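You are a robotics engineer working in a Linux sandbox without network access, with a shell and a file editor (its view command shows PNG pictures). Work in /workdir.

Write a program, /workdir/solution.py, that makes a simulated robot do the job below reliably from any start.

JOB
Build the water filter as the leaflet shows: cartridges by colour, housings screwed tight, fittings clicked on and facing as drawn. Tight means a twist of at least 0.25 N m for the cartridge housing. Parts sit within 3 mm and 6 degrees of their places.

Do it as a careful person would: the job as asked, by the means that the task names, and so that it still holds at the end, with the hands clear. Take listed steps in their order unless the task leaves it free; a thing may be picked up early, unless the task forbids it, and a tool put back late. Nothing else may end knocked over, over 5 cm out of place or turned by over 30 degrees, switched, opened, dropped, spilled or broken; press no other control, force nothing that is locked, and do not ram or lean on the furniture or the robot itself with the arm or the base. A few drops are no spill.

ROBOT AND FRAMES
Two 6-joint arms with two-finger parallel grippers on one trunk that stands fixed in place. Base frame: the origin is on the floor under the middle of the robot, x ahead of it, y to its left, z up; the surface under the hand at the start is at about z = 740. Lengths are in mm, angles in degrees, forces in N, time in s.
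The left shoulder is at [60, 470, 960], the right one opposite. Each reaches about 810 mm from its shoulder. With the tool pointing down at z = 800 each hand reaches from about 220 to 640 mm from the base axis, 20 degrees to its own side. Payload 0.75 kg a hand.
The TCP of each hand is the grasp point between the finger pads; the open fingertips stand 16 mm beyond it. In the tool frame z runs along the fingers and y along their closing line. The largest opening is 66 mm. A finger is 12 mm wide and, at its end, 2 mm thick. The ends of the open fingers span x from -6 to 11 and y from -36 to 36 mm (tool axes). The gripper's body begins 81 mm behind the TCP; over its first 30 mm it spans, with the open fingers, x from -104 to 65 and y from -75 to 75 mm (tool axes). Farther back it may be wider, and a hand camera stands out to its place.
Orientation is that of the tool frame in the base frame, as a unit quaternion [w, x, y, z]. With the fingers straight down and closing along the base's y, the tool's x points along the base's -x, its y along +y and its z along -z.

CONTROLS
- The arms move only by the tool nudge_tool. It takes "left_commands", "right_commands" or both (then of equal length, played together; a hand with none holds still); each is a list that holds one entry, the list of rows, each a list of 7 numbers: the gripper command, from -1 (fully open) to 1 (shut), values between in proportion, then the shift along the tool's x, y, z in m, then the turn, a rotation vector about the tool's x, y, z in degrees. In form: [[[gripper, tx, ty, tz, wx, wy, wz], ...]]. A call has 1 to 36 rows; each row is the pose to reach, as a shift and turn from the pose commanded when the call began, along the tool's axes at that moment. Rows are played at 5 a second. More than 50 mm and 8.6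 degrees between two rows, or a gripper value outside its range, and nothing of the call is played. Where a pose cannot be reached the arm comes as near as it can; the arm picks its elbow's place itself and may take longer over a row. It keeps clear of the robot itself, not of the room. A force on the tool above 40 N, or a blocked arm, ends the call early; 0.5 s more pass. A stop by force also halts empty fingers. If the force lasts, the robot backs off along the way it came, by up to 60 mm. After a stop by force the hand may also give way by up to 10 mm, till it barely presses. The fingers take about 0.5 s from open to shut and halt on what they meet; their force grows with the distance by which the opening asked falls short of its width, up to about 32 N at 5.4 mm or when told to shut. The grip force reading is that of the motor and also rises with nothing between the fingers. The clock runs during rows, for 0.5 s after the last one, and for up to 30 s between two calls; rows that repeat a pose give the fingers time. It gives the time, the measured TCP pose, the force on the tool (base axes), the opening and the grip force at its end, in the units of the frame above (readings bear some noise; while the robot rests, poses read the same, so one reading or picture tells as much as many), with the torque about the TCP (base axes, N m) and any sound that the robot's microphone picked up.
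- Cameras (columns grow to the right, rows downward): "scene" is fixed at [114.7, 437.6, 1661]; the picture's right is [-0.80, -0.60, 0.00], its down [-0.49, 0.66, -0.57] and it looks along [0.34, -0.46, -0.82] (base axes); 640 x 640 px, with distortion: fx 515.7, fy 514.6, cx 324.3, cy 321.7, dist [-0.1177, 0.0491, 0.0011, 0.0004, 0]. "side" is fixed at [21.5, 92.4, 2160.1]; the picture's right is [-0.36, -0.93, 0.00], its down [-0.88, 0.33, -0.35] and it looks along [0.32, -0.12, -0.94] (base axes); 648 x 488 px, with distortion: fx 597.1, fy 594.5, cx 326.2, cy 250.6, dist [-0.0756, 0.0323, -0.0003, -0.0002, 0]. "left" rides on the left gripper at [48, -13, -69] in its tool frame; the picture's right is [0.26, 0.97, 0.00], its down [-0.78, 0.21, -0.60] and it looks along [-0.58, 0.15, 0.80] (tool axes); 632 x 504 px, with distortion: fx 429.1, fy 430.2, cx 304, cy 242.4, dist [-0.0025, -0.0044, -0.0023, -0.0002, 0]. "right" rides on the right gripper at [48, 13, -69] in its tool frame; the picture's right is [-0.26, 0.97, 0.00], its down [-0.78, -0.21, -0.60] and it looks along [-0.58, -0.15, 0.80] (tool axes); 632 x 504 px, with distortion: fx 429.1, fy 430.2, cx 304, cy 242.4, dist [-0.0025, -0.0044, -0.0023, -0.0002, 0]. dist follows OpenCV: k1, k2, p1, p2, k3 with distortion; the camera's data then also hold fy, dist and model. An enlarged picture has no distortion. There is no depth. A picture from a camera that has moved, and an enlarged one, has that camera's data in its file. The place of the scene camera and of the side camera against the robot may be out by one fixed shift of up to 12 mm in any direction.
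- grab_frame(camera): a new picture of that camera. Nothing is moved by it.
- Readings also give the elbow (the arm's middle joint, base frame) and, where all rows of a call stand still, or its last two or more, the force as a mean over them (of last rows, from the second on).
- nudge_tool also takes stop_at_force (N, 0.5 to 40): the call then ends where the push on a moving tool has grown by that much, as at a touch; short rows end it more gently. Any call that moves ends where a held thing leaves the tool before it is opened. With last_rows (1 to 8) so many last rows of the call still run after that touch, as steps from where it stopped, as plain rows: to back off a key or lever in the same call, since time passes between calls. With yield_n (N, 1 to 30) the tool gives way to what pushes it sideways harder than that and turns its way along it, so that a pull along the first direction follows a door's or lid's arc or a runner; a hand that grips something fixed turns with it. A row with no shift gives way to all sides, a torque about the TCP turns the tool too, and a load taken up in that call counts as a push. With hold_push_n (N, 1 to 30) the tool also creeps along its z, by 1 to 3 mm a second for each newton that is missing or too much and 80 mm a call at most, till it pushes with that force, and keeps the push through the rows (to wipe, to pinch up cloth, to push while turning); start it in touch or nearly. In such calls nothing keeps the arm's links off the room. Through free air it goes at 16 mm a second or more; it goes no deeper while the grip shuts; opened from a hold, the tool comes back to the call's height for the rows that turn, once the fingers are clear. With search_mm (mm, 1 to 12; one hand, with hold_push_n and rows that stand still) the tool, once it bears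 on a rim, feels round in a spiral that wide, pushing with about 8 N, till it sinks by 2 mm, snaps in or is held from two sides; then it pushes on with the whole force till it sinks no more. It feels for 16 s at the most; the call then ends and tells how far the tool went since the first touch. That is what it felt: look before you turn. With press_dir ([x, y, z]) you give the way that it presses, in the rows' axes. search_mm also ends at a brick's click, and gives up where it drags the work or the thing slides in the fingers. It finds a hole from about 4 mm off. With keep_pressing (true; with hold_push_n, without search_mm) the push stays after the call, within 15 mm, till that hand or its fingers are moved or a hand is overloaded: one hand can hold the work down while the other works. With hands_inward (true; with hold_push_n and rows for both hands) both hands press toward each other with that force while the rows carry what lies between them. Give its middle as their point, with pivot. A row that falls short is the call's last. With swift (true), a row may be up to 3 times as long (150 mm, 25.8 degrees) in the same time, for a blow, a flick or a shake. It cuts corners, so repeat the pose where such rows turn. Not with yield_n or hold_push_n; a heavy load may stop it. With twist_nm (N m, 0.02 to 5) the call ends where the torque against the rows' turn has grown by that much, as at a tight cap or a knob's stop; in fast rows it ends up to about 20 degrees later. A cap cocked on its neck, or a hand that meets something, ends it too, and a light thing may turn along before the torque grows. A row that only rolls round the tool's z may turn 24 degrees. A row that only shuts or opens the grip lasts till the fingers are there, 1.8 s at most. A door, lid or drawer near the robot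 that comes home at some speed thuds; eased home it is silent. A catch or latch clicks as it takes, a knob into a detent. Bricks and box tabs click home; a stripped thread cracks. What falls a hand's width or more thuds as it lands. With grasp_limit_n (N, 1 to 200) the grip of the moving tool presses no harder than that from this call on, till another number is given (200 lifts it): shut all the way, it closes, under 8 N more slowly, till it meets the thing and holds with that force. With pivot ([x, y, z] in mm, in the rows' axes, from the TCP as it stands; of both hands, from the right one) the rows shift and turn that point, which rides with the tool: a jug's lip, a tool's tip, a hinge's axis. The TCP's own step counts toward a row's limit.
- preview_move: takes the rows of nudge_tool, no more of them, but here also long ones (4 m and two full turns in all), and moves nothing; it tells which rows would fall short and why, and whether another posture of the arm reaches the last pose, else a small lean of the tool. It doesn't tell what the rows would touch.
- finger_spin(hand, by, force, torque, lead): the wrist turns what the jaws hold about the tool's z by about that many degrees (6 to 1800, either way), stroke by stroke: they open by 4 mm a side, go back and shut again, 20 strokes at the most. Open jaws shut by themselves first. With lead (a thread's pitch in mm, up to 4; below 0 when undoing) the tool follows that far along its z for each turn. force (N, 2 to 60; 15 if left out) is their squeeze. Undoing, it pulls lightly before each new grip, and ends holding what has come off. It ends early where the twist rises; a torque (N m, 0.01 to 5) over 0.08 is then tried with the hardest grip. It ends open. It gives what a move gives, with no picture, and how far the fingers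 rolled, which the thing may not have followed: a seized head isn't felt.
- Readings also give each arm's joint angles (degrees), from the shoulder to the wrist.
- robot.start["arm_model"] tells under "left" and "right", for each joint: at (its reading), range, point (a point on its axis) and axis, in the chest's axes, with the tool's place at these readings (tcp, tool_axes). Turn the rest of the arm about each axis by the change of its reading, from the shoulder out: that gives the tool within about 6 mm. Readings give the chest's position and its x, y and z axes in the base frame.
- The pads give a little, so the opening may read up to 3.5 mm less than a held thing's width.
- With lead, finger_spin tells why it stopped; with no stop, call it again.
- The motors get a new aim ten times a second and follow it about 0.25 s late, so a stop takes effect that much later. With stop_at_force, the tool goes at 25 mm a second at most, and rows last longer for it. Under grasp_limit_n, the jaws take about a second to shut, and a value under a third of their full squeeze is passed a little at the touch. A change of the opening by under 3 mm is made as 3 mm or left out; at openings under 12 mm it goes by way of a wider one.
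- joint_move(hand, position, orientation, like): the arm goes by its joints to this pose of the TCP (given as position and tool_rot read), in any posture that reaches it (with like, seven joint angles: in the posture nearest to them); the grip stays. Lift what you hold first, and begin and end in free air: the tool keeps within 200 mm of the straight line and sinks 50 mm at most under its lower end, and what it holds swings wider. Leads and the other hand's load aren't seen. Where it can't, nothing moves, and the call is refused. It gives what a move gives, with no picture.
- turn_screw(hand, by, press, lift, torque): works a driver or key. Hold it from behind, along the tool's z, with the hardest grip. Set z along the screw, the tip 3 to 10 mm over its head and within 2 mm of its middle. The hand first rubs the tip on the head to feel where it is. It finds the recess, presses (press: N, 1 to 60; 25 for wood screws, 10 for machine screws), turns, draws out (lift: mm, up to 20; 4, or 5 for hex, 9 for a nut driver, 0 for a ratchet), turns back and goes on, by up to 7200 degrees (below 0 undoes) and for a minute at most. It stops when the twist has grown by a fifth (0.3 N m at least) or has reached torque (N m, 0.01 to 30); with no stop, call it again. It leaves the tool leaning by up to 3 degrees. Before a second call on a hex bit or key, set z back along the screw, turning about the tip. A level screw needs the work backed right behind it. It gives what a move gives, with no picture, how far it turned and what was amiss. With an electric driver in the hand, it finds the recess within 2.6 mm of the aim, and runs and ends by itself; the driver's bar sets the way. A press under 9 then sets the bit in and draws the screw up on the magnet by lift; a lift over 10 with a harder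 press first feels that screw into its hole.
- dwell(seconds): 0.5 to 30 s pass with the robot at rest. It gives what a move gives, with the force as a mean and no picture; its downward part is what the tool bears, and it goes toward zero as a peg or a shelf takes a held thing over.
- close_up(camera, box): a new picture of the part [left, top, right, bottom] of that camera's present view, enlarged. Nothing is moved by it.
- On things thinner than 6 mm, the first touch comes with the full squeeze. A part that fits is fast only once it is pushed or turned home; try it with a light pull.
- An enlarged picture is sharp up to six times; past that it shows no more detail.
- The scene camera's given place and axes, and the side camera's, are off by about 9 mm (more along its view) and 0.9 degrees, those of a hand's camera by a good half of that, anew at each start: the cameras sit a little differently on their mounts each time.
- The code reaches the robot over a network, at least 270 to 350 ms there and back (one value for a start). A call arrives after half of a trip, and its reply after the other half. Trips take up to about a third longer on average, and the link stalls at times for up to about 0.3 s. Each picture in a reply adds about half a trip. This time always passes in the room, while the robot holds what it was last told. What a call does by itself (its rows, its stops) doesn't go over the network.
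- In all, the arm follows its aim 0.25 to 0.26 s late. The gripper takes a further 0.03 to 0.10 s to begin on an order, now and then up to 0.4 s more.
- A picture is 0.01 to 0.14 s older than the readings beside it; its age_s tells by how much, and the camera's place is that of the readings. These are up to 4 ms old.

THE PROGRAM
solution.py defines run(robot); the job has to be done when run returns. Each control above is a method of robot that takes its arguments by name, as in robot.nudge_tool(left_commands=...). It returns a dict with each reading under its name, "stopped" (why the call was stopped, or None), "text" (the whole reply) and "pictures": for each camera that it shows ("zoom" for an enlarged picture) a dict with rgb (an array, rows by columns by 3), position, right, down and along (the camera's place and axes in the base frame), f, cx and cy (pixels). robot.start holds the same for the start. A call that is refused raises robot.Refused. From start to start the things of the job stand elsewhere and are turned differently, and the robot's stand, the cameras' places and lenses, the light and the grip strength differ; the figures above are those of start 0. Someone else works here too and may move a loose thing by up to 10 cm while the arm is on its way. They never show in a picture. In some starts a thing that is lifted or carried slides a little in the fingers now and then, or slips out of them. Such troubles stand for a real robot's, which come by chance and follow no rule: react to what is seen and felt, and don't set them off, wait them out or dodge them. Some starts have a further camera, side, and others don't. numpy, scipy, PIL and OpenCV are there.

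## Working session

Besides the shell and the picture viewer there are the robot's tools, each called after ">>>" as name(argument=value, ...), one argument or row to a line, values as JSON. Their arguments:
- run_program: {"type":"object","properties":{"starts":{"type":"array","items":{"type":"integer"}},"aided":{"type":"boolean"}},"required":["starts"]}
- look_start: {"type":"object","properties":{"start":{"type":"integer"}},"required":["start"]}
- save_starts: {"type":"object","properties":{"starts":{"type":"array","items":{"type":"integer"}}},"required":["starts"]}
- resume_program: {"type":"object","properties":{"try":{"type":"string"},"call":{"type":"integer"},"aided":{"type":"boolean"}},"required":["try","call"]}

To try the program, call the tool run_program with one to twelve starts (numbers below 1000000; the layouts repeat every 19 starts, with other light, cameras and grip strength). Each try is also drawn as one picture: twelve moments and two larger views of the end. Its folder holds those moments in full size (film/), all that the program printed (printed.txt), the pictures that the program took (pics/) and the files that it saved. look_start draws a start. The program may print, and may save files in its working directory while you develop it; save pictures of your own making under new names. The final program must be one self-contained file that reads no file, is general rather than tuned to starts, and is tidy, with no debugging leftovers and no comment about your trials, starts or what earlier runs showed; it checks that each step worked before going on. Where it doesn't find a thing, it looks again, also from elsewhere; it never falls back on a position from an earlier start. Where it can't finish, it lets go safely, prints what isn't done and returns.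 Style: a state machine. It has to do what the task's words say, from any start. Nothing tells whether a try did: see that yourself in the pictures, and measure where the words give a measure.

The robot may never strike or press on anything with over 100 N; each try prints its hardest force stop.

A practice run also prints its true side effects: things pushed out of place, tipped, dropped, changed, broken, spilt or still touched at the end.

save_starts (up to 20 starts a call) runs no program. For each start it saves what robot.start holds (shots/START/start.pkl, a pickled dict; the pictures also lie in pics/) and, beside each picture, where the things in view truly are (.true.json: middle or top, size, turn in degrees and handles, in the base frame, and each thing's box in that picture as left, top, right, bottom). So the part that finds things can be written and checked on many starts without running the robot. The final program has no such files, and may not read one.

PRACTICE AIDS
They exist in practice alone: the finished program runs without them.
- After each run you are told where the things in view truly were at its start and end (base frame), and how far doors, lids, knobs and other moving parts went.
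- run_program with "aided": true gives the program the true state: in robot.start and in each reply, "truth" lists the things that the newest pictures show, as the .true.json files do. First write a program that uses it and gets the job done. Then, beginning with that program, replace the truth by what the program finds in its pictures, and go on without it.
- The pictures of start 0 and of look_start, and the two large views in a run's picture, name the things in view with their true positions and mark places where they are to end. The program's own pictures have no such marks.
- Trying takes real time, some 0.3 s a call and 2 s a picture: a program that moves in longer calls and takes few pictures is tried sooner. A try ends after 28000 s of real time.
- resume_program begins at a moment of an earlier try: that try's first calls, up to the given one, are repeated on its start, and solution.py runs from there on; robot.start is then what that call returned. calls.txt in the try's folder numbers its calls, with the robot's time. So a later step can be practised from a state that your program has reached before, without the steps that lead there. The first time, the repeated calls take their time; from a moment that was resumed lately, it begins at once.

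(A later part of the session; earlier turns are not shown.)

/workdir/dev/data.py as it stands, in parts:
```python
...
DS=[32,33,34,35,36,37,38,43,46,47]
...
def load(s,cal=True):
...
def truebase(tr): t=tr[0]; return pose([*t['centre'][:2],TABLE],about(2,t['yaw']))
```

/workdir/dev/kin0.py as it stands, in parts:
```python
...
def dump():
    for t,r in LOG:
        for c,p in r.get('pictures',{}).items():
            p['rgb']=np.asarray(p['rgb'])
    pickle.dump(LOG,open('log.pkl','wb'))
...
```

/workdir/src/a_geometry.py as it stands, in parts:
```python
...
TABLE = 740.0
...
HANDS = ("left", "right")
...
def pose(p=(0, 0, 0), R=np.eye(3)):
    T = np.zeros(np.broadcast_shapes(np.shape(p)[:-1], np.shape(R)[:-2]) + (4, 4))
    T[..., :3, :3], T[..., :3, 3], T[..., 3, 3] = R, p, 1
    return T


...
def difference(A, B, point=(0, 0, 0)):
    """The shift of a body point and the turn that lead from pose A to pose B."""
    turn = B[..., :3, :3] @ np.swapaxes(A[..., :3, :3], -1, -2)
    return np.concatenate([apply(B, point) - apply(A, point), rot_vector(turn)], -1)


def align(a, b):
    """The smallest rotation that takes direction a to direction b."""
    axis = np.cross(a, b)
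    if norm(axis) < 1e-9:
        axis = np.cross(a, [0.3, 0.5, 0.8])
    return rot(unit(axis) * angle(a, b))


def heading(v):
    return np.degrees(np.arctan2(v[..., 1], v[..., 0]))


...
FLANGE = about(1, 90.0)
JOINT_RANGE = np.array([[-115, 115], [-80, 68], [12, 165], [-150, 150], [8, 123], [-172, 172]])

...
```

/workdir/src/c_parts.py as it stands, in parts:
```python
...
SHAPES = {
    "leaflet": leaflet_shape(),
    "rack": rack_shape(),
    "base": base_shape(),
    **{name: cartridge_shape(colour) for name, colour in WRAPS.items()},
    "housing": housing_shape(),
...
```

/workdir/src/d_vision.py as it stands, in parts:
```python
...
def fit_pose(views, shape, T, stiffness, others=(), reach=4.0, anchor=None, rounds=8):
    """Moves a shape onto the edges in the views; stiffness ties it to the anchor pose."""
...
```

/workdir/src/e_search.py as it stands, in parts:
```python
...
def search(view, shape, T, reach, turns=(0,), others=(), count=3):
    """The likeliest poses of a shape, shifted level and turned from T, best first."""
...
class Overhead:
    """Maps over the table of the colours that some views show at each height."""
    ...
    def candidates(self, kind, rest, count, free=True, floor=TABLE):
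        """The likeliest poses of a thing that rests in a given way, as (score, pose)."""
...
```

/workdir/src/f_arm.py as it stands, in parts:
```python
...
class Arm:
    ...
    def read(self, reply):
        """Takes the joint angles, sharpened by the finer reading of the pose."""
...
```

```bash
cd /workdir; cat src/f_arm.py src/g_calibration.py src/h_world.py; cat dev/x1.py dev/data.py dev/t.py dev/core.py
```

```text
# ---------------------------------------------------------------- the arms

ERROR_SPREAD = np.array([2.0] * 6 + [4.0] * 3 + [0.5] * 3 + [4.0] * 3 + [0.3] * 3)
JOINT_STIFFNESS = np.array([43, 265, 227, 78, 37, 10.4])


def slack(hand, q):
    """Middle and half width of the band in which each joint rests beside its aim."""
    T, elbow, wrist, _ = chain(hand, q)
    out = unit((wrist - SHOULDER[hand])[:2])
    sag = (np.array([elbow, wrist, T[:3, 3]]) - SHOULDER[hand])[:, :2] @ out @ [1.1e-3, 1.55e-3, 1.0e-3]
    sag = max(sag, 0.4)
    return np.array([0, sag, 0.35, 0, 0.15, 0]), np.array([0.16, 0.8 * sag, 0.3, 0.1, 0.22, 0.08])


def stride(hand, a, b, pace):
    """How many rows a move of the joints takes, at so many mm to the row."""
    T = forward(hand, np.linspace(a, b, 9))
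    steps = difference(T[:-1], T[1:]) * 8
    return max(norm(steps[:, :3]).max() / pace, norm(steps[:, 3:]).max() / 7.5, abs(b - a).max() / 9)


class Arm:
    """One arm: its readings, the errors of these readings, and moves that allow for its friction."""

    def __init__(self, rig, hand):
        self.rig, self.hand = rig, hand
        self.errors = np.zeros(18)
        self.grip, self.limit = -1.0, 200.0
        self.read(rig.robot.start)
        self.aim = self.q - slack(hand, self.q)[0]
        self.mount = inverse(forward(hand, self.q)) @ View(rig.robot.start["pictures"][hand]).given

    def read(self, reply):
        """Takes the joint angles, sharpened by the finer reading of the pose."""
        w, x, y, z = reply[self.hand + "_tool_rot"]
        T = pose(reply[self.hand + "_position"], Rotation.from_quat([x, y, z, w]).as_matrix())
        q = np.delete(np.array(reply[self.hand + "_joint angles"], float), 2)
        weight = np.array([20, 20, 20, 12, 12, 12.0])
        J = jacobian(self.hand, q) * weight[:, None]
        miss = difference(forward(self.hand, q), T) * weight
        self.q = q + np.linalg.solve(J.T @ J + 900 * np.eye(6), J.T @ miss)
        self.width = reply[self.hand + "_grip_width"]
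        self.force = np.array(reply[self.hand + "_contact_force"])
        self.torque = np.array(reply[self.hand + "_ft_torque"])

    def stand(self, errors):
        return moved(np.eye(4), errors[12:], SHOULDER[self.hand])

    def tool_at(self, q, errors=None):
        errors = self.errors if errors is None else errors
        return self.stand(errors) @ forward(self.hand, q + errors[:6])

    def lens(self, errors=None):
        """The pose of the hand's camera in the tool frame."""
        return moved(self.mount, (self.errors if errors is None else errors)[6:12], self.mount[:3, 3])

    def camera_at(self, q):
        return self.tool_at(q) @ self.lens()

    def joints(self, T):
        """The joint readings at which the tool truly has these poses."""
        return joints_for(self.hand, inverse(self.stand(self.errors)) @ T) - self.errors[:6]

    @property
    def tool(self):
        return self.tool_at(self.q)

    @property
    def shape(self):
        return hand_shape(self.hand, round(self.width))

    def look(self, at=None, radius=None):
        """A picture from the hand's camera, enlarged about a point if one is given."""
        view = self.rig.picture(self.hand, self.camera_at(self.q), at, radius)
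        view.arm, view.q, view.pose = self, self.q, self.camera_at(self.q)
        view.screens = [(fingers_shape(round(self.width)), self.tool)]
        return view

    def send(self, aims, **options):
        """Plays joint aims as rows; returns the last reply."""
        for first in range(0, len(aims), 36):
            part = np.array(aims[first:first + 36])
            steps = inverse(forward(self.hand, self.aim)) @ forward(self.hand, part)
            rows = np.c_[np.full(len(part), self.grip), steps[:, :3, 3] / 1000, rot_vector(steps)]
            reply = self.rig.call("nudge_tool", **{self.hand + "_commands": [rows.tolist()]}, **options)
            self.aim = part[-1]
            if reply["stopped"]:
                self.aim = self.q - slack(self.hand, self.q)[0]
                break
        return reply

    def follow(self, path, pace=35.0, push=None, rest=1, free=True, **options):
        """Goes through joint readings, each aim set past the friction; push adds a wrench at the end."""
        middle, half = slack(self.hand, self.q)
        side = np.clip((self.aim + middle - self.q) / half, -1, 1)
        aims, last = [self.aim], self.q

        def head_for(q, extra=0.0):
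            middle, half = slack(self.hand, q)
            aim = q - middle + half * side + extra
            count = max(stride(self.hand, aims[-1], aim, 42), stride(self.hand, last, q, pace))
            aims.extend(np.linspace(aims[-1], aim, int(count) + 2)[1:])

        for index, q in enumerate(path):
            side = np.where(abs(q - last) > 0.05, np.sign(q - last), side)
            moving = abs(q - last) > 0.05
            if index == 0:
                head_for(last)
            head_for(q)
            last = q
        if push is not None:
            J = jacobian(self.hand, last) * np.r_[[0.18 / np.pi] * 3, 1, 1, 1][:, None]
            for share in (0.33, 0.66, 1):
                head_for(last, share * np.degrees(J.T @ push / JOINT_STIFFNESS))
        reply = self.send(aims[1:] + aims[-1:] * rest, **options)
        if free and push is None and not reply["stopped"]:
            middle, half = slack(self.hand, self.q)
            found = (self.aim + middle - self.q) / half
            self.aim = self.aim + 0.6 * half * (np.where(moving, side, np.clip(found, -1, 1)) - found)
        return reply

    def line(self, T, step=8.0):
        """Joint readings along the straight way to a tool pose."""
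        start = self.tool
        way = difference(start, T)
        count = int(max(norm(way[:3]) / step, norm(way[3:]) / 5)) + 1
        return self.joints(np.array([moved(start, way * k / count, start[:3, 3]) for k in range(1, count + 1)]))

    def glide(self, T, step=8.0, **options):
        return self.follow(self.line(T, step), **options)

    def settle(self, T, point=TIP, within=(0.6, 1.2), tries=6):
        """Brings the tool to a pose, until a point of it is within (level, height) of its place."""
        for _ in range(tries):
            miss = difference(self.tool, T, point)
            if norm(miss[:2]) < within[0] and abs(miss[2]) < within[1] and norm(miss[3:]) < 0.8:
                return True
            self.glide(T)
        return False

    def jaws(self, width, limit=None, rows=3):
        self.grip = float(np.clip(1 - 2 * width / OPEN, -1, 1))
        self.limit = self.limit if limit is None else limit
        return self.send([self.aim] * rows, grasp_limit_n=self.limit)


class Rig:
    """The robot, with both arms kept up to date by every reply."""

    def __init__(self, robot):
        self.robot = robot
        self.arms = {hand: Arm(self, hand) for hand in HANDS}
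        self.cameras = {name: View(picture) for name, picture in robot.start["pictures"].items()}

    def call(self, control, **arguments):
        reply = getattr(self.robot, control)(**arguments)
        for arm in self.arms.values():
            if arm.hand + "_position" in reply:
                arm.read(reply)
        return reply

    def picture(self, camera, T, at=None, radius=None):
        """A new picture of a camera that has pose T: whole, or the part round a point."""
        whole = self.cameras[camera]
        whole.pose = T
        if at is not None:
            half = whole.size / whole.size.min() * max(radius * whole.scale(at), whole.size.min() / 12)
            if half[0] < 0.42 * whole.size[0]:
                middle = np.clip(whole.pixels(at), half, whole.size - half)
                box = np.r_[middle - half, middle + half].round().astype(int).tolist()
                return View(self.call("close_up", camera=camera, box=box)["pictures"]["zoom"])
        return View(self.call("grab_frame", camera=camera)["pictures"][camera])


# ---------------------------------------------------------------- calibration

def viewpoints(arm, target, distances, tilts):
    """Joint readings at which the hand's camera sees a point just beyond the fingertips."""
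    lens = arm.lens()
    sight = lens[:3, :3] @ unit([0, -0.25, 1])
    tilt, azimuth, roll, distance = (a.ravel() for a in np.meshgrid(
        tilts, np.arange(0, 360, 30), np.arange(0, 360, 30), distances))
    R = about(2, azimuth) @ about(1, 180 - tilt) @ about(2, roll) @ align(sight, Z)
    q = arm.joints(pose(target - R @ lens[:3, 3] - (R @ sight) * distance[:, None], R))
    return q[joint_margin(q) > 6]


def solve_errors(arms, sights, base):
    """Fits the errors of the arms and the base's place to sights: {view: (base as seen, weight)}."""
    groups = []
    for hand in HANDS:
        views = [view for view in sights if view.arm is arms[hand]]
        if views:
            groups.append((arms[hand], views, np.array([view.q for view in views]),
                           *map(np.array, zip(*(sights[view] for view in views)))))

    def placed(x):
        return moved(base, np.r_[x[-3:-1], 0, 0, 0, x[-1]], base[:3, 3])

    def residuals(x):
        errors = dict(zip(HANDS, x[:36].reshape(2, 18)))
        rows = [x[:36] / np.tile(ERROR_SPREAD, 2), x[36:] / 30]
        for arm, _, q, seen, weight in groups:
            cameras = arm.tool_at(q, errors[arm.hand]) @ arm.lens(errors[arm.hand])
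            rows.append((weight @ difference(cameras @ seen, placed(x), SHAPES["base"].centre)[..., None]).ravel())
        return np.concatenate(rows)

    start = np.r_[arms["left"].errors, arms["right"].errors, 0, 0, 0]
    result = least_squares(residuals, start, loss="soft_l1", f_scale=2.5, max_nfev=12)
    for hand, errors in zip(HANDS, result.x[:36].reshape(2, 18)):
        arms[hand].errors = errors
    views = [view for group in groups for view in group[1]]
    return placed(result.x), dict(zip(views, norm(result.fun[39:].reshape(-1, 6))))


def sight_base(view, base, reach):
    """The base as one view shows it and the weight of that sight, or None."""
    shape = SHAPES["base"]
    view.pose = view.arm.camera_at(view.q)
    starts = [T for _, T in search(view, shape, base, reach, np.arange(-8, 9, 2))] if reach else [base]
    fit = max((fit_pose([view], shape, T, np.full(6, 0.02), reach=8) for T in starts), key=lambda fit: fit.quality)
    fit = fit_pose([view], shape, fit.pose, np.full(6, 0.001))
    view.fit = fit
    if fit.quality < 0.62 or fit.seen < 0.25:
        return None
    spread = np.linalg.inv(fit.information + 1e-4 * np.eye(6)) + np.diag([0.25] * 3 + [0.08] * 3) ** 2
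    return inverse(view.pose) @ fit.pose, np.linalg.cholesky(np.linalg.inv(spread)).T


def calibrate(arms, views, base):
    """Finds the errors of the arms from their views of the base; returns its pose and the good views."""
    shown = {view: len(Outline(view, SHAPES["base"], base)) for view in views}
    sights = {}
    for view in sorted(views, key=shown.get, reverse=True):
        known = sum(other.arm is view.arm for other in sights)
        sight = shown[view] > 100 and sight_base(view, base, 70 if known < 3 else 25)
        if sight:
            sights[view] = sight
            base, _ = solve_errors(arms, sights, base)
    for limit in (12, 7):
        sights = {view: sight for view in views if (sight := sight_base(view, base, 0))}
        if not sights:
            break
        base, misses = solve_errors(arms, sights, base)
        sights = {view: sight for view, sight in sights.items() if misses[view] < limit}
        base, _ = solve_errors(arms, sights, base)
    for view in views:
        view.pose = view.arm.camera_at(view.q)
        view.screens = [(view.screens[0][0], view.arm.tool_at(view.q))]
    return base, list(sights)


# ---------------------------------------------------------------- what is where

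KIT = ["base", "leaflet", "rack", "seal", "housing", *STATIONS, "stand", "faucet", "gauge", "elbow", "cap",
       "collar", "plug", "strainer"]
STANDING = np.array([0.01, 0.01, 0.5, 2, 2, 0.01])
LYING = np.array([0.01, 0.01, 0.1, 0.03, 0.03, 0.01])


def stiffness_of(T):
    return STANDING if abs(T[2, 2]) > 0.99 else LYING


def judge(views, shape, T, others):
    """Fits a shape in the views that show it best; its quality is the mean of their own fits."""
    centre = apply(T, shape.centre)
    views = [view for view in views if view.inside(view.pixels(centre), -shape.size * view.scale(centre) / 2)]
    outlines = [Outline(view, shape, T, others) for view in views]
    worth = [len(o) ** 2 / o.whole * np.sqrt(o.view.scale(centre)) for o in outlines]
    views = [views[i] for i in np.argsort(worth)[::-1][:4] if worth[i] > 0.3 * max(worth)]
    fit = fit_pose(views, shape, T, stiffness_of(T), others, reach=8, rounds=5)
    if fit.quality > 0.15:
        fit = fit_pose(views, shape, fit.pose, stiffness_of(T), others, anchor=T, rounds=4)
        fits = [fit_pose([view], shape, fit.pose, np.full(6, 0.3), others, reach=3, rounds=3) for view in views]
        fit.seen = sum(own.seen for own in fits)
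        fit.quality = sum(own.quality * own.seen for own in fits) / (fit.seen + 0.1)
    return fit


class Thing:
    def __init__(self, kind):
        self.kind, self.shape = kind, SHAPES[kind]
        self.pose = None


class World:
    """The things on the table, as far as they are known."""

    def __init__(self):
        self.things = [Thing(kind) for kind in KIT for _ in range(COUNTS.get(kind, 1))]
        self.base = self.things[0]

    def of(self, kind):
        return [thing for thing in self.things if thing.kind == kind]

    def others(self, *but):
        return [(thing.shape, thing.pose) for thing in self.things if thing.pose is not None and thing not in but]

    def overlaps(self, shape, T):
        points = apply(T, shape.marks[::3, :3])
        return any((other.distance(apply(inverse(P), points)) < -1).mean() > 0.12 for other, P in self.others()
                   if norm(apply(P, other.centre) - apply(T, shape.centre)) < other.size + shape.size)

    def find(self, views, things, floors=(TABLE,)):
        """Looks all over the table for these things, which have no pose."""
        overhead = Overhead(views)
        for kind in KIT:
            wanted, shape = [thing for thing in things if thing.kind == kind], SHAPES[kind]
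            if not wanted:
                continue
            floors = (TABLE, TABLE + 24) if kind == "seal" else (TABLE,)
            guesses = [guess for rest in range(len(RESTS[kind])) for floor in floors
                       for guess in overhead.candidates(kind, rest, 8 + 2 * len(wanted), floor=floor)]
            guesses = sorted((g for g in guesses if not self.overlaps(shape, g[1])), key=lambda g: -g[0])
            fits = []
            for score, T in guesses[:6 + 4 * len(wanted)]:
                if score > 0.4 * guesses[0][0]:
                    fit = judge(views, shape, T, self.others())
                    fit.score = score
                    fits.append(fit)
            fits.sort(key=lambda fit: -fit.quality - 0.3 * fit.score)
            self.fits = fits
            for fit in fits:
                if wanted and fit.quality > 0.42 and not self.overlaps(shape, fit.pose):
                    thing = wanted.pop()
                    thing.pose, thing.fit = fit.pose, fit
            yield kind
SURVEY=np.array([[19,21,72,-46,95,-109],[7,24,59,-23,102,-57],[-45,-4,94,0,106,-56],[-14,9,81,27,89,102],[11,17,74,27,57,95],[19,-11,113,45,53,82],[42,20,66,24,99,53],[20,6,88,27,103,10.]])
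def run(robot):
    rig=Rig(Counted(robot)); t=robot.start['truth'][0]; base=pose([*t['centre'][:2],TABLE],about(2,t['yaw'])); out=[]
    PARK=np.array([0,-25,105,0,90,0.])
    def shot(arm,tag): v=arm.look(); out.append((arm.hand,tag,rig.robot.n,arm.q,arm.mount))
    for h in HANDS: rig.arms[h].follow([PARK])
    rig.call('grab_frame',camera='scene'); out.append(('scene','scene',rig.robot.n,None,None))
    for h in HANDS:
        arm=rig.arms[h]
        for q in SURVEY: arm.follow([q],pace=42); shot(arm,'survey')
        near=base[:3,3]+unit(SHOULDER[h]-base[:3,3])*[50,50,0]+Z*30
        Q=viewpoints(arm,near,[250,320],[10,25,40,52]); T=forward(h,Q)
        Q=Q[(T[:,2,3]>TABLE+165)&(T[:,0,3]<600)&(Q[:,4]>20)&(abs(Q[:,5])<130)&(abs(Q[:,3])<100)]
        W=np.array([2,2,1.5,1,1,.6]); todo=[Q[norm((Q-arm.q)*W).argmin()]]
        for i in range(7): todo.append(Q[np.min([norm((Q-c)*W) for c in todo],0).argmax()])
        while todo:
            q=todo.pop(int(np.argmin([abs(c-arm.q).max() for c in todo]))); hop(arm,q,8); shot(arm,'cal')
        hop(arm,PARK,8)
    pickle.dump((out,robot.start['truth']),open('shots.pkl','wb'))
from core import *
import json
DS=[32,33,34,35,36,37,38,43,46,47]
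def pic(f): return dict(json.load(open(f[:-3]+'json')),rgb=cv2.imread(f)[...,::-1])
def load(s,cal=True):
    d=f'/workdir/runs/022_start{s}'; out,truth=pickle.load(open(d+'/shots.pkl','rb')); fs=sorted(glob.glob(d+'/pics/*.png')); fs=[f for f in fs if '000_' not in f]
    arms={}; views=[]
    for (h,tag,n,q,mount),f in zip(out,fs):
        v=View(pic(f)); v.tag=tag
        if h=='scene': scene=v; continue
        if h not in arms: a=arms[h]=Arm.__new__(Arm); a.hand,a.mount,a.errors=h,mount,np.zeros(18)
        v.arm,v.q=arms[h],q; v.pose=v.arm.camera_at(q); v.screens=[(fingers_shape(66),v.arm.tool_at(q))]; views.append(v)
    base=None
    if cal:
        E,base=pickle.load(open(f'/workdir/dev/cal{s}.pkl','rb'))
        for h in HANDS: arms[h].errors=E[h]
        for v in views: v.pose=v.arm.camera_at(v.q); v.screens=[(fingers_shape(66),v.arm.tool_at(v.q))]
    return scene,views,arms,truth,base
def truebase(tr): t=tr[0]; return pose([*t['centre'][:2],TABLE],about(2,t['yaw']))
from data import *
for s in map(int,sys.argv[1:]):
    scene,views,arms,truth,_=load(s,False); t0=time.time(); w=World()
    list(w.find([scene],[w.base])); print(s,'scene',[(round(f.score,2),round(f.quality,2)) for f in w.fits],difference(truebase(truth),w.base.pose),round(time.time()-t0,1))
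    base,good=calibrate(arms,views,w.base.pose); print('  cal',[sum(v.arm.hand==h for v in good) for h in HANDS],difference(truebase(truth),base),round(time.time()-t0,1))
    print('  ',' '.join(f"{v.fit.quality:.2f}/{v.fit.seen:.1f}{'' if v in good else '!'}" for v in views if v.fit.seen>.25))
    pickle.dump(({h:arms[h].errors for h in HANDS},base),open(f'cal{s}.pkl','wb'))
import sys,glob,pickle,time,os
sys.path.insert(0,'/workdir/dev')
for _f in sorted(glob.glob('/workdir/src/*.py')): exec(compile(open(_f).read(),_f,'exec'))
from mont import mont
np.set_printoptions(precision=2,suppress=True,linewidth=200)
def draw(v,items,im=None,others=(),col=(255,0,255),r=1):
    im=v.rgb.copy() if im is None else im
    for sh,T in items:
        for u in Outline(v,sh,T,others).pixels: cv2.circle(im,(int(u[0]*16),int(u[1]*16)),int(16*r),col,-1,cv2.LINE_AA,4)
    return im
def readpose(r,h):
    w,x,y,z=r[h+'_tool_rot']; return pose(r[h+'_position'],Rotation.from_quat([x,y,z,w]).as_matrix())
def readq(r,h):
    q=np.delete(np.array(r[h+'_joint angles'],float),2); W=np.array([20,20,20,12,12,12.])
    J=jacobian(h,q)*W[:,None]; e=difference(forward(h,q),readpose(r,h))*W
    return q+np.linalg.solve(J.T@J+np.eye(6)*30**2,J.T@e)
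```

```bash
cd /workdir; cat dev/x0.py; ls runs/022_start37; cut -c1-260 runs/022_start37/calls.txt | sed -n 15,60p
```

```text
# ---- experiment helpers
import pickle, os, time
np.set_printoptions(precision=1,suppress=True,linewidth=200)
LOGF=open('log.txt','a')
def log(*a): print(*a,file=LOGF,flush=True)
def draw(v,items,im=None,others=(),col=(255,0,255),r=1):
    im=v.rgb.copy() if im is None else im
    for sh,T in items:
        for u in Outline(v,sh,T,others).pixels: cv2.circle(im,(int(u[0]*16),int(u[1]*16)),int(16*r),col,-1,cv2.LINE_AA,4)
    return im
NP=[0]
def save(v,items=(),name=''):
    cv2.imwrite(f'p{NP[0]:02d}{name}.png',draw(v,items)[...,::-1]); NP[0]+=1
class Counted:
    def __init__(s,robot,n=0): s.r=robot; s.n=n; s.start=robot.start; s.Refused=robot.Refused
    def __getattr__(s,k):
        def f(**a):
            r=getattr(s.r,k)(**a); s.n+=1; s.last=r; return r
        return f
def truth_pose(robot,name,k=0):
    t=[t for t in robot.start['truth'] if name in t['name']][k]; return t
def raised(q,d): return q-np.array([0,d,0,0,0,0])
def hop(arm,q,lift=15):
    a=raised(arm.q,lift); b=raised(q,lift); arm.follow([a,b,q])
def calibrate(rig,base):
    sights=[]; S=SHAPES['base']; rng=np.random.default_rng(0)
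    for h in HANDS:
        arm=rig.arms[h]; home=arm.q
        other=rig.arms['left' if h=='right' else 'right']; other.follow([np.array([20,-25,105,0,90,10.])])
        near=base[:3,3]+unit(SHOULDER[h]-base[:3,3])*[50,50,0]+Z*30
        Q=viewpoints(arm,near,[250,320],[10,25,40,52]); T=forward(h,Q)
        Q=Q[(T[:,2,3]>TABLE+165)&(T[:,0,3]<600)&(Q[:,4]>20)&(abs(Q[:,5])<130)&(abs(Q[:,3])<100)]
        W=np.array([2,2,1.5,1,1,.6]); ch=[Q[norm((Q-arm.q)*W).argmin()]]
        for i in range(7): ch.append(Q[np.min([norm((Q-c)*W) for c in ch],0).argmax()])
        todo=ch
        while todo:
            q=todo.pop(int(np.argmin([abs(c-arm.q).max() for c in todo]))); hop(arm,q,8); v=arm.look()
            n=sum(s[0] is arm for s in sights)
            fs=[fit_pose([v],S,T,np.ones(6)*.02,reach=8) for sc,T in search(v,S,base,50 if n<3 else 20,np.arange(-8,9,2),count=3 if n<3 else 1)]
            f=max(fs,key=lambda f:f.quality); f=fit_pose([v],S,f.pose,np.ones(6)*.001,reach=4)
            log(h,q,'fit',[round(g.quality,2) for g in fs],round(f.quality,2),round(f.seen,2),difference(base,f.pose))
            if f.quality>.7:
                sights.append((arm,v.q,inverse(v.pose)@f.pose,sight_weight(f.information))); base,res=solve_errors(rig.arms,sights,base)
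        log(res.round(1).std(0),arm.errors)
    return base,sights
def checkpoint(rig,name,**k):
    pickle.dump(dict(n=rig.robot.n,arms={h:{n:v for n,v in a.__dict__.items() if n!='rig'} for h,a in rig.arms.items()},cams=rig.cameras,**k),open(name+'.pkl','wb')); log('CHECKPOINT',name,rig.robot.n); print('CHECKPOINT',name,rig.robot.n)
def restore(robot,path):
    d=pickle.load(open(path,'rb')); rig=Rig.__new__(Rig); rig.robot=Counted(robot,d['n']); rig.cameras=d['cams']; rig.arms={}
    for h in HANDS:
        a=Arm.__new__(Arm); a.__dict__=dict(d['arms'][h],rig=rig); rig.arms[h]=a
    return rig,d
DOWN=np.diag([-1.,1,-1])
def toolR(az,lean,roll=0): return about(2,az)@about(1,-lean)@DOWN@about(2,roll)
def grasp(P,h,az,lean=0,flip=0,pad=(3,0,10)):
    R=toolR(az,lean,180*flip); return pose(apply(P,Z*h)-R@np.array(pad,float),R)
def back(T,d): return shifted(T,-T[:3,2]*d)
def up(T,d): return shifted(T,Z*d)
def az_of(arm,p): return heading(p-SHOULDER[arm.hand])
ONTABLE=np.array([.01,.01,2,50,50,.01])
def refine(arm,kind,P,reach=15,turns=(0,),others=(),name=''):
    S=SHAPES[kind]; v=arm.look()
    f=max([fit_pose([v],S,T,ONTABLE,others) for sc,T in search(v,S,P,reach,turns,others)],key=lambda f:f.quality)
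    log('refine',kind,round(f.quality,2),round(f.seen,2),difference(P,f.pose)); save(v,[(S,f.pose)],kind); assert f.quality>.5; return f.pose
def state(arm,tag,r=None,ref=None,point=TIP):
    r=r or arm.rig.robot.last
    extra=[l for l in r['text'].split('\n') if not l.startswith(('left','right','time','chest','stop'))]
    log(tag,'' if ref is None else difference(ref,arm.tool,point),'F',arm.force,'M',np.round(arm.torque*100),'w',arm.width,r[arm.hand+'_grip_force'],r['stopped'] or '',*extra)
def inhand(arm,kind,H,base,others=(),stiff=(.2,.2,.2,.1,.1,.1)):
    S=SHAPES[kind]; v=arm.look(); P=arm.tool@H
    f=fit_pose([v],S,P,np.array(stiff,float),reach=4); g=fit_pose([v],SHAPES['base'],base,np.array([.1,.1,.1,2,2,.5]),[(S,f.pose),*others],reach=4)
    log('inhand',kind,round(f.quality,2),round(f.seen,2),difference(P,f.pose),'base',round(g.quality,2),round(g.seen,2),difference(base,g.pose))
    save(v,[(S,f.pose),(SHAPES['base'],g.pose)],kind); return inverse(arm.tool)@f.pose,g.pose
def upright(P): return pose(P[:3,3],align(P[:3,2],Z)@P[:3,:3])
def pick(arm,kind,P,h,az,lean=0,flip=0,width=66,limit=200,pad=(3,0,10),turns=(0,),shut=0):
    arm.jaws(66); hop(arm,arm.joints(back(grasp(P,h,az,lean,flip,pad),45)),20); P=refine(arm,kind,P,turns=turns)
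    if width<66: arm.jaws(width)
    G=grasp(P,h,az,lean,flip,pad); arm.settle(back(G,25)); arm.settle(G); state(arm,'at grasp',ref=G)
    arm.jaws(shut,limit,6); state(arm,'closed',ref=G); H=inverse(arm.tool)@P
    arm.glide(up(arm.tool,30)); state(arm,'lifted',ref=G); return H
def over(arm,H,target,az):
    """tool pose that holds the part upright at target with given azimuth of the tool"""
    P=upright(arm.tool@H); T=P@inverse(H); x=T[:3,1]; d=az+90-heading(x)
    d=wrap(d) if abs(wrap(d))<=90 or True else d
    return pose(target,about(2,d)@P[:3,:3])@inverse(H)
import sys,types
np.set_printoptions(legacy='1.25')
def register():
    m=types.ModuleType('<run_path>'); m.__dict__.update(globals()); sys.modules['<run_path>']=m
def insert(arm,kind,H,base,local,travel,others=(),forces=(4,8,12,18,25),az=None):
    seat=apply(base,local); az=az_of(arm,seat) if az is None else az; p=H[:3,3]
    hop(arm,arm.joints(over(arm,H,seat+Z*(travel+30),az)),12); H,b=inhand(arm,kind,H,base,others)
    T=over(arm,H,apply(b,local),az); arm.settle(up(T,travel+8),H[:3,3])
    H,b=inhand(arm,kind,H,b,others); p=H[:3,3]; T=over(arm,H,apply(b,local),az); arm.settle(up(T,travel+3),p,(.5,1)); state(arm,'hover',ref=T,point=p)
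    for z in np.r_[np.arange(travel-2,0,-4),0]:
        arm.glide(up(T,z),free=False); state(arm,f'z{z:.0f}',ref=T,point=p)
    for F in forces:
        arm.follow([arm.joints(T)],push=np.array([0,0,-F,0,0,0.])); state(arm,f'push{F}',ref=T,point=p)
    H2,b=inhand(arm,kind,H,b,others); log('part in base',(inverse(b)@arm.tool@H2)[:3,3]-local)
    return T,H2,b
def pull(arm,T,H,forces=(4,8)):
    G=arm.tool
    for F in forces:
        arm.follow([arm.joints(G)],push=np.array([0,0,F,0,0,0.])); state(arm,f'pull{F}',ref=T,point=H[:3,3])
    arm.follow([arm.joints(G)],free=False)
def release(arm,w=66,d=40):
    arm.follow([arm.q],free=False); arm.jaws(w); arm.glide(back(arm.tool,d)); arm.jaws(66)
def held(arm,H,tag,kind='seal'):
    S=SHAPES[kind]; v=arm.look(); P=arm.tool@H
    f=max([fit_pose([v],S,shifted(P,-Z*z),np.ones(6)*.01,reach=4) for z in (0,3,6,12,20)],key=lambda f:f.quality)
    log(tag,'q',round(f.quality,2),difference(P,f.pose),'w',arm.width); save(v,[(S,f.pose)]); return inverse(arm.tool)@f.pose
_settle=Arm.settle
def settle(self,T,point=TIP,within=(.6,1.2),tries=6):
    for k in range(tries):
        miss=difference(self.tool,T,point)
        if k: log('   settle',miss,'q',self.q,'aim-q',np.round(100*(self.aim-self.q+slack(self.hand,self.q)[0])/slack(self.hand,self.q)[1]))
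        if norm(miss[:2])<within[0] and abs(miss[2])<within[1] and norm(miss[3:])<.8: return True
        self.glide(T)
    log('   settle END',difference(self.tool,T,point))
Arm.settle=settle
calls.txt
film
film.png
log.txt
pics
printed.txt
shots.pkl
solution.py
15 31.7 s grab_frame
16 35.5 s nudge_tool
17 35.8 s grab_frame
18 38.2 s nudge_tool
19 38.6 s grab_frame
20 42.0 s nudge_tool
21 42.4 s grab_frame
22 47.0 s nudge_tool
23 47.3 s grab_frame
24 48.7 s nudge_tool
25 49.1 s grab_frame
26 50.3 s nudge_tool
27 50.6 s grab_frame
28 51.8 s nudge_tool
29 53.1 s nudge_tool
30 53.4 s grab_frame
31 54.7 s nudge_tool
32 55.7 s nudge_tool
33 56.0 s grab_frame
34 58.7 s nudge_tool
35 61.5 s nudge_tool
36 61.9 s grab_frame
37 63.3 s nudge_tool
38 64.3 s nudge_tool
39 64.7 s grab_frame
40 67.7 s nudge_tool
41 69.8 s nudge_tool
42 74.8 s nudge_tool
43 75.2 s grab_frame
44 78.5 s nudge_tool
45 78.9 s grab_frame
46 82.3 s nudge_tool
47 82.6 s grab_frame
48 87.7 s nudge_tool
49 88.0 s grab_frame
50 90.6 s nudge_tool
51 90.9 s grab_frame
52 93.4 s nudge_tool
53 93.7 s grab_frame
54 97.5 s nudge_tool
55 97.9 s grab_frame
56 100.3 s nudge_tool
57 100.6 s grab_frame
58 103.8 s nudge_tool
59 104.2 s grab_frame
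60 106.4 s nudge_tool
```

```bash
cd /workdir/dev; python3 -c "
from data import *
for s in DS:
    out,truth=pickle.load(open(f'/workdir/runs/022_start{s}/shots.pkl','rb'))
    if s in (37,36):
        for h,tag,n,q,m in out: print(s,h,tag,n,q)
"
```

```text
36 scene scene 3 None
36 left survey 5 [  19.1    20.73   72.43  -45.98   94.76 -108.5 ]
36 left survey 7 [  6.99  24.34  58.29 -23.11 102.53 -57.48]
36 left survey 9 [-45.03  -3.99  93.99   0.19 105.73 -55.8 ]
36 left survey 11 [-13.77   8.63  81.15  26.49  89.18 102.2 ]
36 left survey 13 [11.09 17.05 74.09 26.99 57.08 95.01]
36 left survey 15 [ 19.07 -10.57 112.88  45.07  52.46  81.6 ]
36 left survey 17 [42.04 19.79 66.17 24.19 98.86 53.31]
36 left survey 19 [ 19.93   6.27  87.49  26.7  103.2   10.19]
36 left cal 21 [29.   23.54 86.07 42.48 60.35  2.01]
36 left cal 23 [ 48.13   9.32 113.13 -24.78  21.02 -44.19]
36 left cal 25 [  80.18   31.37  102.76  -92.46   56.04 -101.7 ]
36 left cal 27 [  59.98   62.76   16.73  -30.1    88.8  -122.2 ]
36 left cal 29 [  45.46   32.66   72.15   -4.1    46.26 -127.79]
36 left cal 32 [ 17.18  54.27  42.91  58.    81.14 104.31]
36 left cal 34 [ 62.82  53.96  36.41 -23.9   74.54 121.01]
36 left cal 36 [ 69.43  23.33  91.46 -39.08  41.94 116.2 ]
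36 right survey 39 [  19.12   21.03   72.11  -45.89   95.04 -108.9 ]
36 right survey 41 [  7.    23.96  59.13 -23.28 102.04 -57.5 ]
36 right survey 43 [-45.09  -4.47  94.45  -0.   105.57 -55.91]
36 right survey 45 [-14.03   8.91  81.34  27.08  88.78 101.71]
36 right survey 47 [10.99 17.02 73.84 26.69 57.26 95.4 ]
36 right survey 49 [ 19.22 -10.95 113.05  45.09  52.45  81.81]
36 right survey 51 [41.76 19.97 66.22 24.28 98.74 52.9 ]
36 right survey 53 [ 19.93   6.19  87.58  26.79 103.15  10.31]
36 right cal 55 [ 22.91  16.13  92.13  29.7   65.35 -23.9 ]
36 right cal 57 [  32.32   48.23   26.59    3.     99.04 -116.19]
36 right cal 59 [  80.73   47.28   71.58  -69.54   82.78 -113.49]
36 right cal 61 [  53.71    4.25  113.82  -50.68   29.01 -116.89]
36 right cal 64 [  6.7   17.55 118.46  89.29  47.63  98.21]
36 right cal 66 [ 22.43  60.93  24.42  37.52  93.69 120.02]
36 right cal 68 [ 69.14  41.45  56.45 -30.51  81.48 100.51]
36 right cal 70 [ 64.53   8.8  114.36 -45.2   33.25 120.7 ]
37 scene scene 3 None
37 left survey 5 [  19.12   20.91   72.33  -45.88   95.02 -108.7 ]
37 left survey 7 [  7.29  23.93  59.22 -23.4  101.96 -56.91]
37 left survey 9 [-45.4   -4.13  93.79   0.02 106.06 -56.59]
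37 left survey 11 [-13.93   9.03  81.35  26.77  88.68 101.7 ]
37 left survey 13 [11.2  16.85 74.64 27.11 56.65 95.3 ]
37 left survey 15 [ 18.5  -10.52 112.76  45.08  52.74  81.5 ]
37 left survey 17 [41.99 20.21 65.35 23.99 99.45 53.5 ]
37 left survey 19 [ 19.68   6.16  87.43  26.96 103.33   9.7 ]
37 left cal 21 [32.81 22.62 76.5  28.72 76.24 21.81]
37 left cal 23 [ 55.07  61.04  14.64  -5.01 100.52 112.6 ]
37 left cal 25 [ 55.02  60.63  10.9   -4.9  102.36 112.21]
37 left cal 27 [ 55.02  60.08  11.31  -4.89 101.84 112.22]
37 left cal 30 [ 57.27  54.32  29.93  -7.71  87.9  116.2 ]
37 left cal 33 [ 57.36  58.88  16.81  -7.72  95.02 116.3 ]
37 left cal 36 [ 58.08  56.65  16.35 -10.4   91.03 103.81]
37 left cal 39 [ 57.81  57.56  15.31 -10.11  91.95 108.9 ]
37 right survey 43 [  19.04   20.61   72.59  -45.78   94.94 -108.79]
37 right survey 45 [  7.17  24.09  59.15 -23.4  102.03 -57.  ]
37 right survey 47 [-45.04  -4.18  94.39   0.17 105.64 -56.  ]
37 right survey 49 [-14.12   8.93  81.04  26.97  88.97 101.61]
37 right survey 51 [11.06 17.1  73.84 26.88 57.22 95.51]
37 right survey 53 [ 18.67 -10.67 113.14  45.18  52.64  81.21]
37 right survey 55 [37.2  18.92 65.11 22.7  99.14 54.31]
37 right survey 57 [ 23.07   7.48  87.87  27.21 102.94   9.49]
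37 right cal 59 [34.78 23.21 76.13 28.99 75.71 22.4 ]
37 right cal 61 [41.83 18.77 69.75 16.51 78.56 37.31]
37 right cal 63 [ 13.13  18.05 109.17  80.77  57.02 112.51]
37 right cal 65 [ 48.6   -2.45 113.57  -8.89  35.85 109.7 ]
37 right cal 67 [ 32.58  58.26  27.35  18.21  99.7  -86.59]
37 right cal 69 [ 53.65  45.52  34.13 -14.61  97.09 -98.4 ]
37 right cal 71 [  38.66   12.51   98.2    11.31   33.61 -126.59]
37 right cal 73 [  43.18    4.6   103.38    1.79   34.47 -128.1 ]
```

```bash
cd /workdir; cp solution.py dev/last_solution.py; cat > solution.py <<'E'
def run(robot):
    print(robot.start['text'][:1200])
E
cat runs/022_start37/printed.txt | head -20; cat runs/022_start37/log.txt | head
```

```text
(no output)
```

>>> resume_program(
  try="022_start37",
  call=24,
)

```text
start 37: the program ran to its end; ended at 49 s after 0 calls; force stops 0; side effects: none; picture: runs/023_start37/film.png
truly, at the start (base frame, mm): water filter base middle [481.0, 4.0, 770.0], turned -84.0 degrees; housing seal middle [529.0, 389.0, 766.0], turned -90.0 degrees; sediment cartridge middle [293.0, 110.0, 782.0], turned 53.0 degrees; cartridge plug middle [373.0, 48.0, 750.0], turned -120.0 degrees; housing seal middle [529.0, 321.0, 766.0], turned -90.0 degrees; carbon cartridge middle [361.0, 224.0, 782.0], turned -124.0 degrees; cartridge plug middle [299.0, 207.0, 750.0], turned -179.0 degrees; housing seal middle [529.0, 253.0, 766.0], turned -90.0 degrees; resin cartridge middle [379.0, 294.0, 782.0], turned 167.0 degrees; cartridge plug middle [612.0, 282.0, 750.0], turned -63.0 degrees; inlet strainer middle [599.0, 357.0, 748.0], turned -54.0 degrees; chrome collar middle [356.0, -451.0, 744.0], turned 141.0 degrees; chrome collar middle [428.0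, -232.0, 744.0], turned 70.0 degrees; cartridge housing middle [624.0, -247.0, 768.0], turned 97.0 degrees; cartridge housing middle [621.0, -435.0, 768.0], turned -159.0 degrees; cartridge housing middle [538.0, -260.0, 796.0], turned -113.0 degrees
truly, at the end (base frame, mm): water filter base middle [481.0, 4.0, 770.0], turned -84.0 degrees; housing seal middle [529.0, 389.0, 766.0], turned -90.0 degrees; sediment cartridge middle [293.0, 110.0, 782.0], turned 53.0 degrees; cartridge plug middle [373.0, 48.0, 750.0], turned -120.0 degrees; housing seal middle [529.0, 321.0, 766.0], turned -90.0 degrees; carbon cartridge middle [361.0, 224.0, 782.0], turned -124.0 degrees; cartridge plug middle [299.0, 207.0, 750.0], turned -179.0 degrees; housing seal middle [529.0, 253.0, 766.0], turned -90.0 degrees; resin cartridge middle [379.0, 294.0, 782.0], turned 167.0 degrees; cartridge plug middle [612.0, 282.0, 750.0], turned -63.0 degrees; inlet strainer middle [599.0, 357.0, 748.0], turned -54.0 degrees; chrome collar middle [356.0, -451.0, 744.0], turned 141.0 degrees; chrome collar middle [428.0, -232.0, 744.0], turned 70.0 degrees; cartridge housing middle [624.0, -247.0, 768.0], turned 97.0 degrees; cartridge housing middle [621.0, -435.0, 768.0], turned -159.0 degrees; cartridge housing middle [538.0, -260.0, 796.0], turned -113.0 degrees
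time: 48.7
left_position: [415.5, -9.2, 951.9]
left_tool_rot: [0.047, -0.488, 0.87, -0.048]
left_contact_force: [-0.5, -0.4, -1.1]
left_ft_torque: [0.15, 0.03, 0.02]
left_grip_width: 66.0
left_grip_force: 0.0
left_joint angles: [55.0, 60.7, 0.0, 10.9, -4.9, 102.3, 112.2]
left_elbow: [227.2, 231.8, 1055.1]
left hand out of reach, approached as far as the arm can: row 2 (row 2: the arm is stretched; short by 10.0 mm and 1.0 degrees)
right_position: [317.1, -470.2, 1113.4]
right_tool_rot: [0.087, 0.001, 0.996, -0.004]
right_contact_force: [1.5, 0.8, 0.4]
right_ft_torque: [0.01, 0.04, -0.02]
right_grip_width: 66.0
right_grip_force: 0.0
right_joint angles: [0.4, -25.0, 0.0, 104.8, -0.6, 90.2, 0.4]
right_elbow: [-13.1, -470.8, 1257.0]
left joints allow a turn about the tool's z of: [280.0, -60.0]
chest position: [0.0, -0.0, 960.0]
chest axes: [[1.0, 0.0, 0.0], [0.0, 1.0, 0.0], [0.0, 0.0, 1.0]]
```

View /workdir/runs/022_start37/film.png

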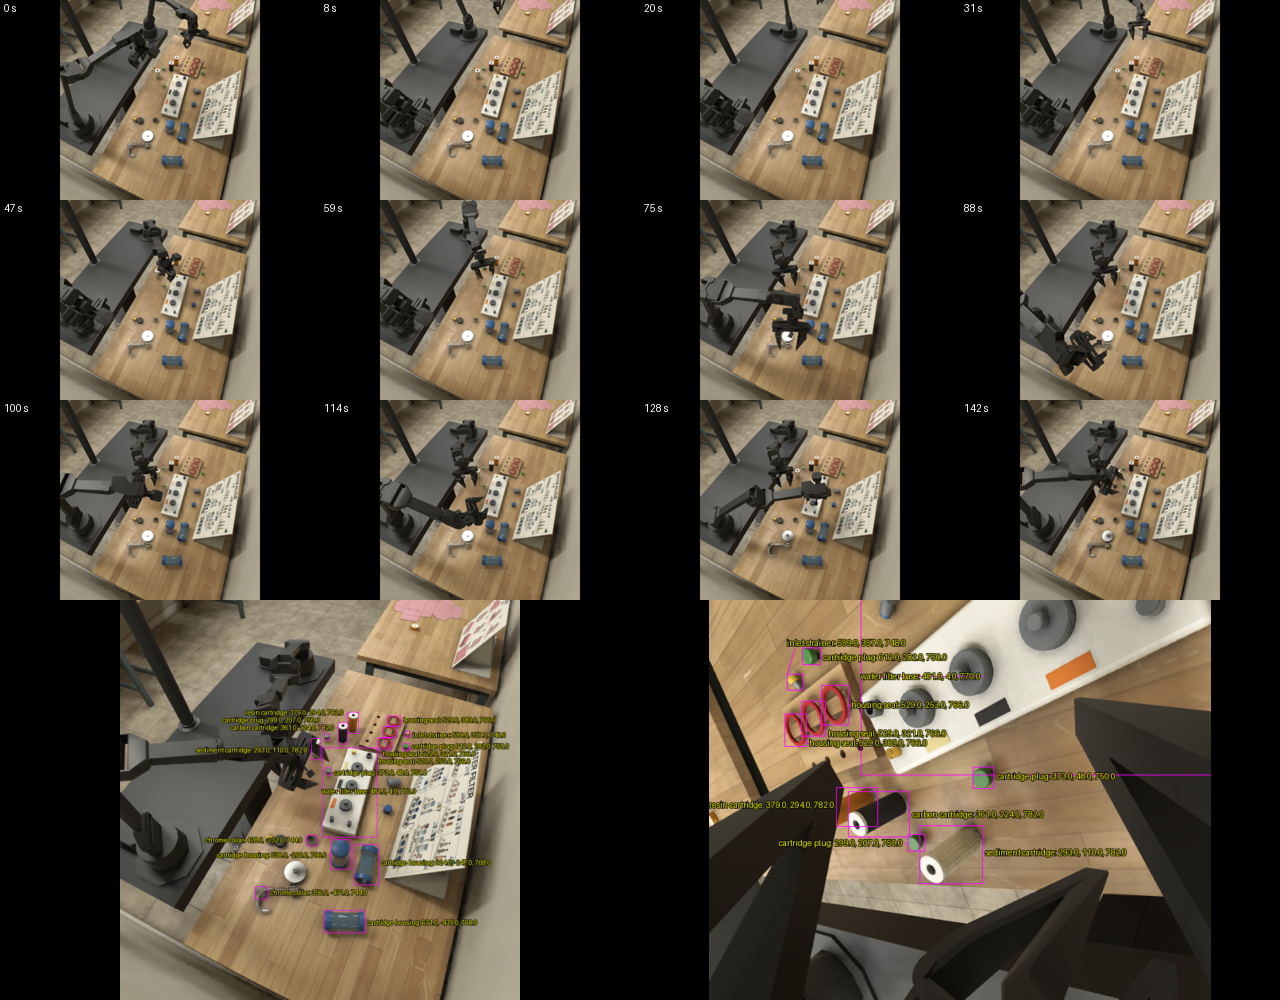

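```bash
cd /workdir
python3 - <<'E'
import re
def sub(f,a,b):
    s=open(f).read(); assert a in s,(f,a); open(f,'w').write(s.replace(a,b))
sub('src/a_geometry.py','[12, 165]','[30, 165]')
sub('src/a_geometry.py','''def heading(v):''','''def levelled(T, height):
    """Pose T stood upright at a height."""
    return pose(np.r_[T[:2, 3], height], align(T[:3, 2], Z) @ T[:3, :3])


def heading(v):''')
sub('src/g_calibration.py','''def calibrate(arms''','''def spot_base(views):
    """The rough pose of the base, from the first view that shows it clearly, or None."""
    shape, fits = SHAPES["base"], []
    for view in views:
        for score, T in Overhead([view], (300, -500), (800, 500)).candidates("base", 0, 3):
            if score > 0.2:
                fit = fit_pose([view], shape, search(view, shape, T, 15, range(-6, 7, 2))[0][1], np.full(6, 0.02), reach=8)
                fits += [fit] * (fit.seen > 0.6 and fit.quality > 0.6)
        if any(fit.quality > 0.76 for fit in fits):
            break
    return levelled(max(fits, key=lambda fit: fit.quality).pose, TABLE) if fits else None


def calibrate(arms''')
E
cat > dev/t.py <<'E'
from data import *
for s in map(int,sys.argv[1:]):
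    scene,views,arms,truth,_=load(s,False); t0=time.time()
    print(s,'hand only',difference(truebase(truth),spot_base(views)),round(time.time()-t0,1))
    base=spot_base([scene]+views); print('  scene',difference(truebase(truth),base),round(time.time()-t0,1))
    base,good=calibrate(arms,views,base); print('  cal',[sum(v.arm.hand==h for v in good) for h in HANDS],difference(truebase(truth),base),round(time.time()-t0,1))
    print('  ',' '.join(f"{v.fit.quality:.2f}/{v.fit.seen:.1f}{'' if v in good else '!'}" for v in views if v.fit.seen>.25))
    pickle.dump(({h:arms[h].errors for h in HANDS},base),open(f'cal{s}.pkl','wb'))
E
cd dev; export OMP_NUM_THREADS=1 OPENBLAS_NUM_THREADS=1; python3 t.py 32 33 34 35 36 > /tmp/a 2>&1 & python3 t.py 37 38 43 46 47 > /tmp/b 2>&1; wait; cat /tmp/a /tmp/b
```

```text
Traceback (most recent call last):
  File "/workdir/dev/t.py", line 4, in <module>
    print(s,'hand only',difference(truebase(truth),spot_base(views)),round(time.time()-t0,1))
                                                   ~~~~~~~~~^^^^^^^
  File "/workdir/src/g_calibration.py", line 65, in spot_base
    fits += [fit] * (fit.seen > 0.6 and fit.quality > 0.6)
            ~~~~~~^~~~~~~~~~~~~~~~~~~~~~~~~~~~~~~~~~~~~~~~
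TypeError: can't multiply sequence by non-int of type 'numpy.bool'
Traceback (most recent call last):
  File "/workdir/dev/t.py", line 4, in <module>
    print(s,'hand only',difference(truebase(truth),spot_base(views)),round(time.time()-t0,1))
                                                   ~~~~~~~~~^^^^^^^
  File "/workdir/src/g_calibration.py", line 65, in spot_base
    fits += [fit] * (fit.seen > 0.6 and fit.quality > 0.6)
            ~~~~~~^~~~~~~~~~~~~~~~~~~~~~~~~~~~~~~~~~~~~~~~
TypeError: can't multiply sequence by non-int of type 'numpy.bool'
```

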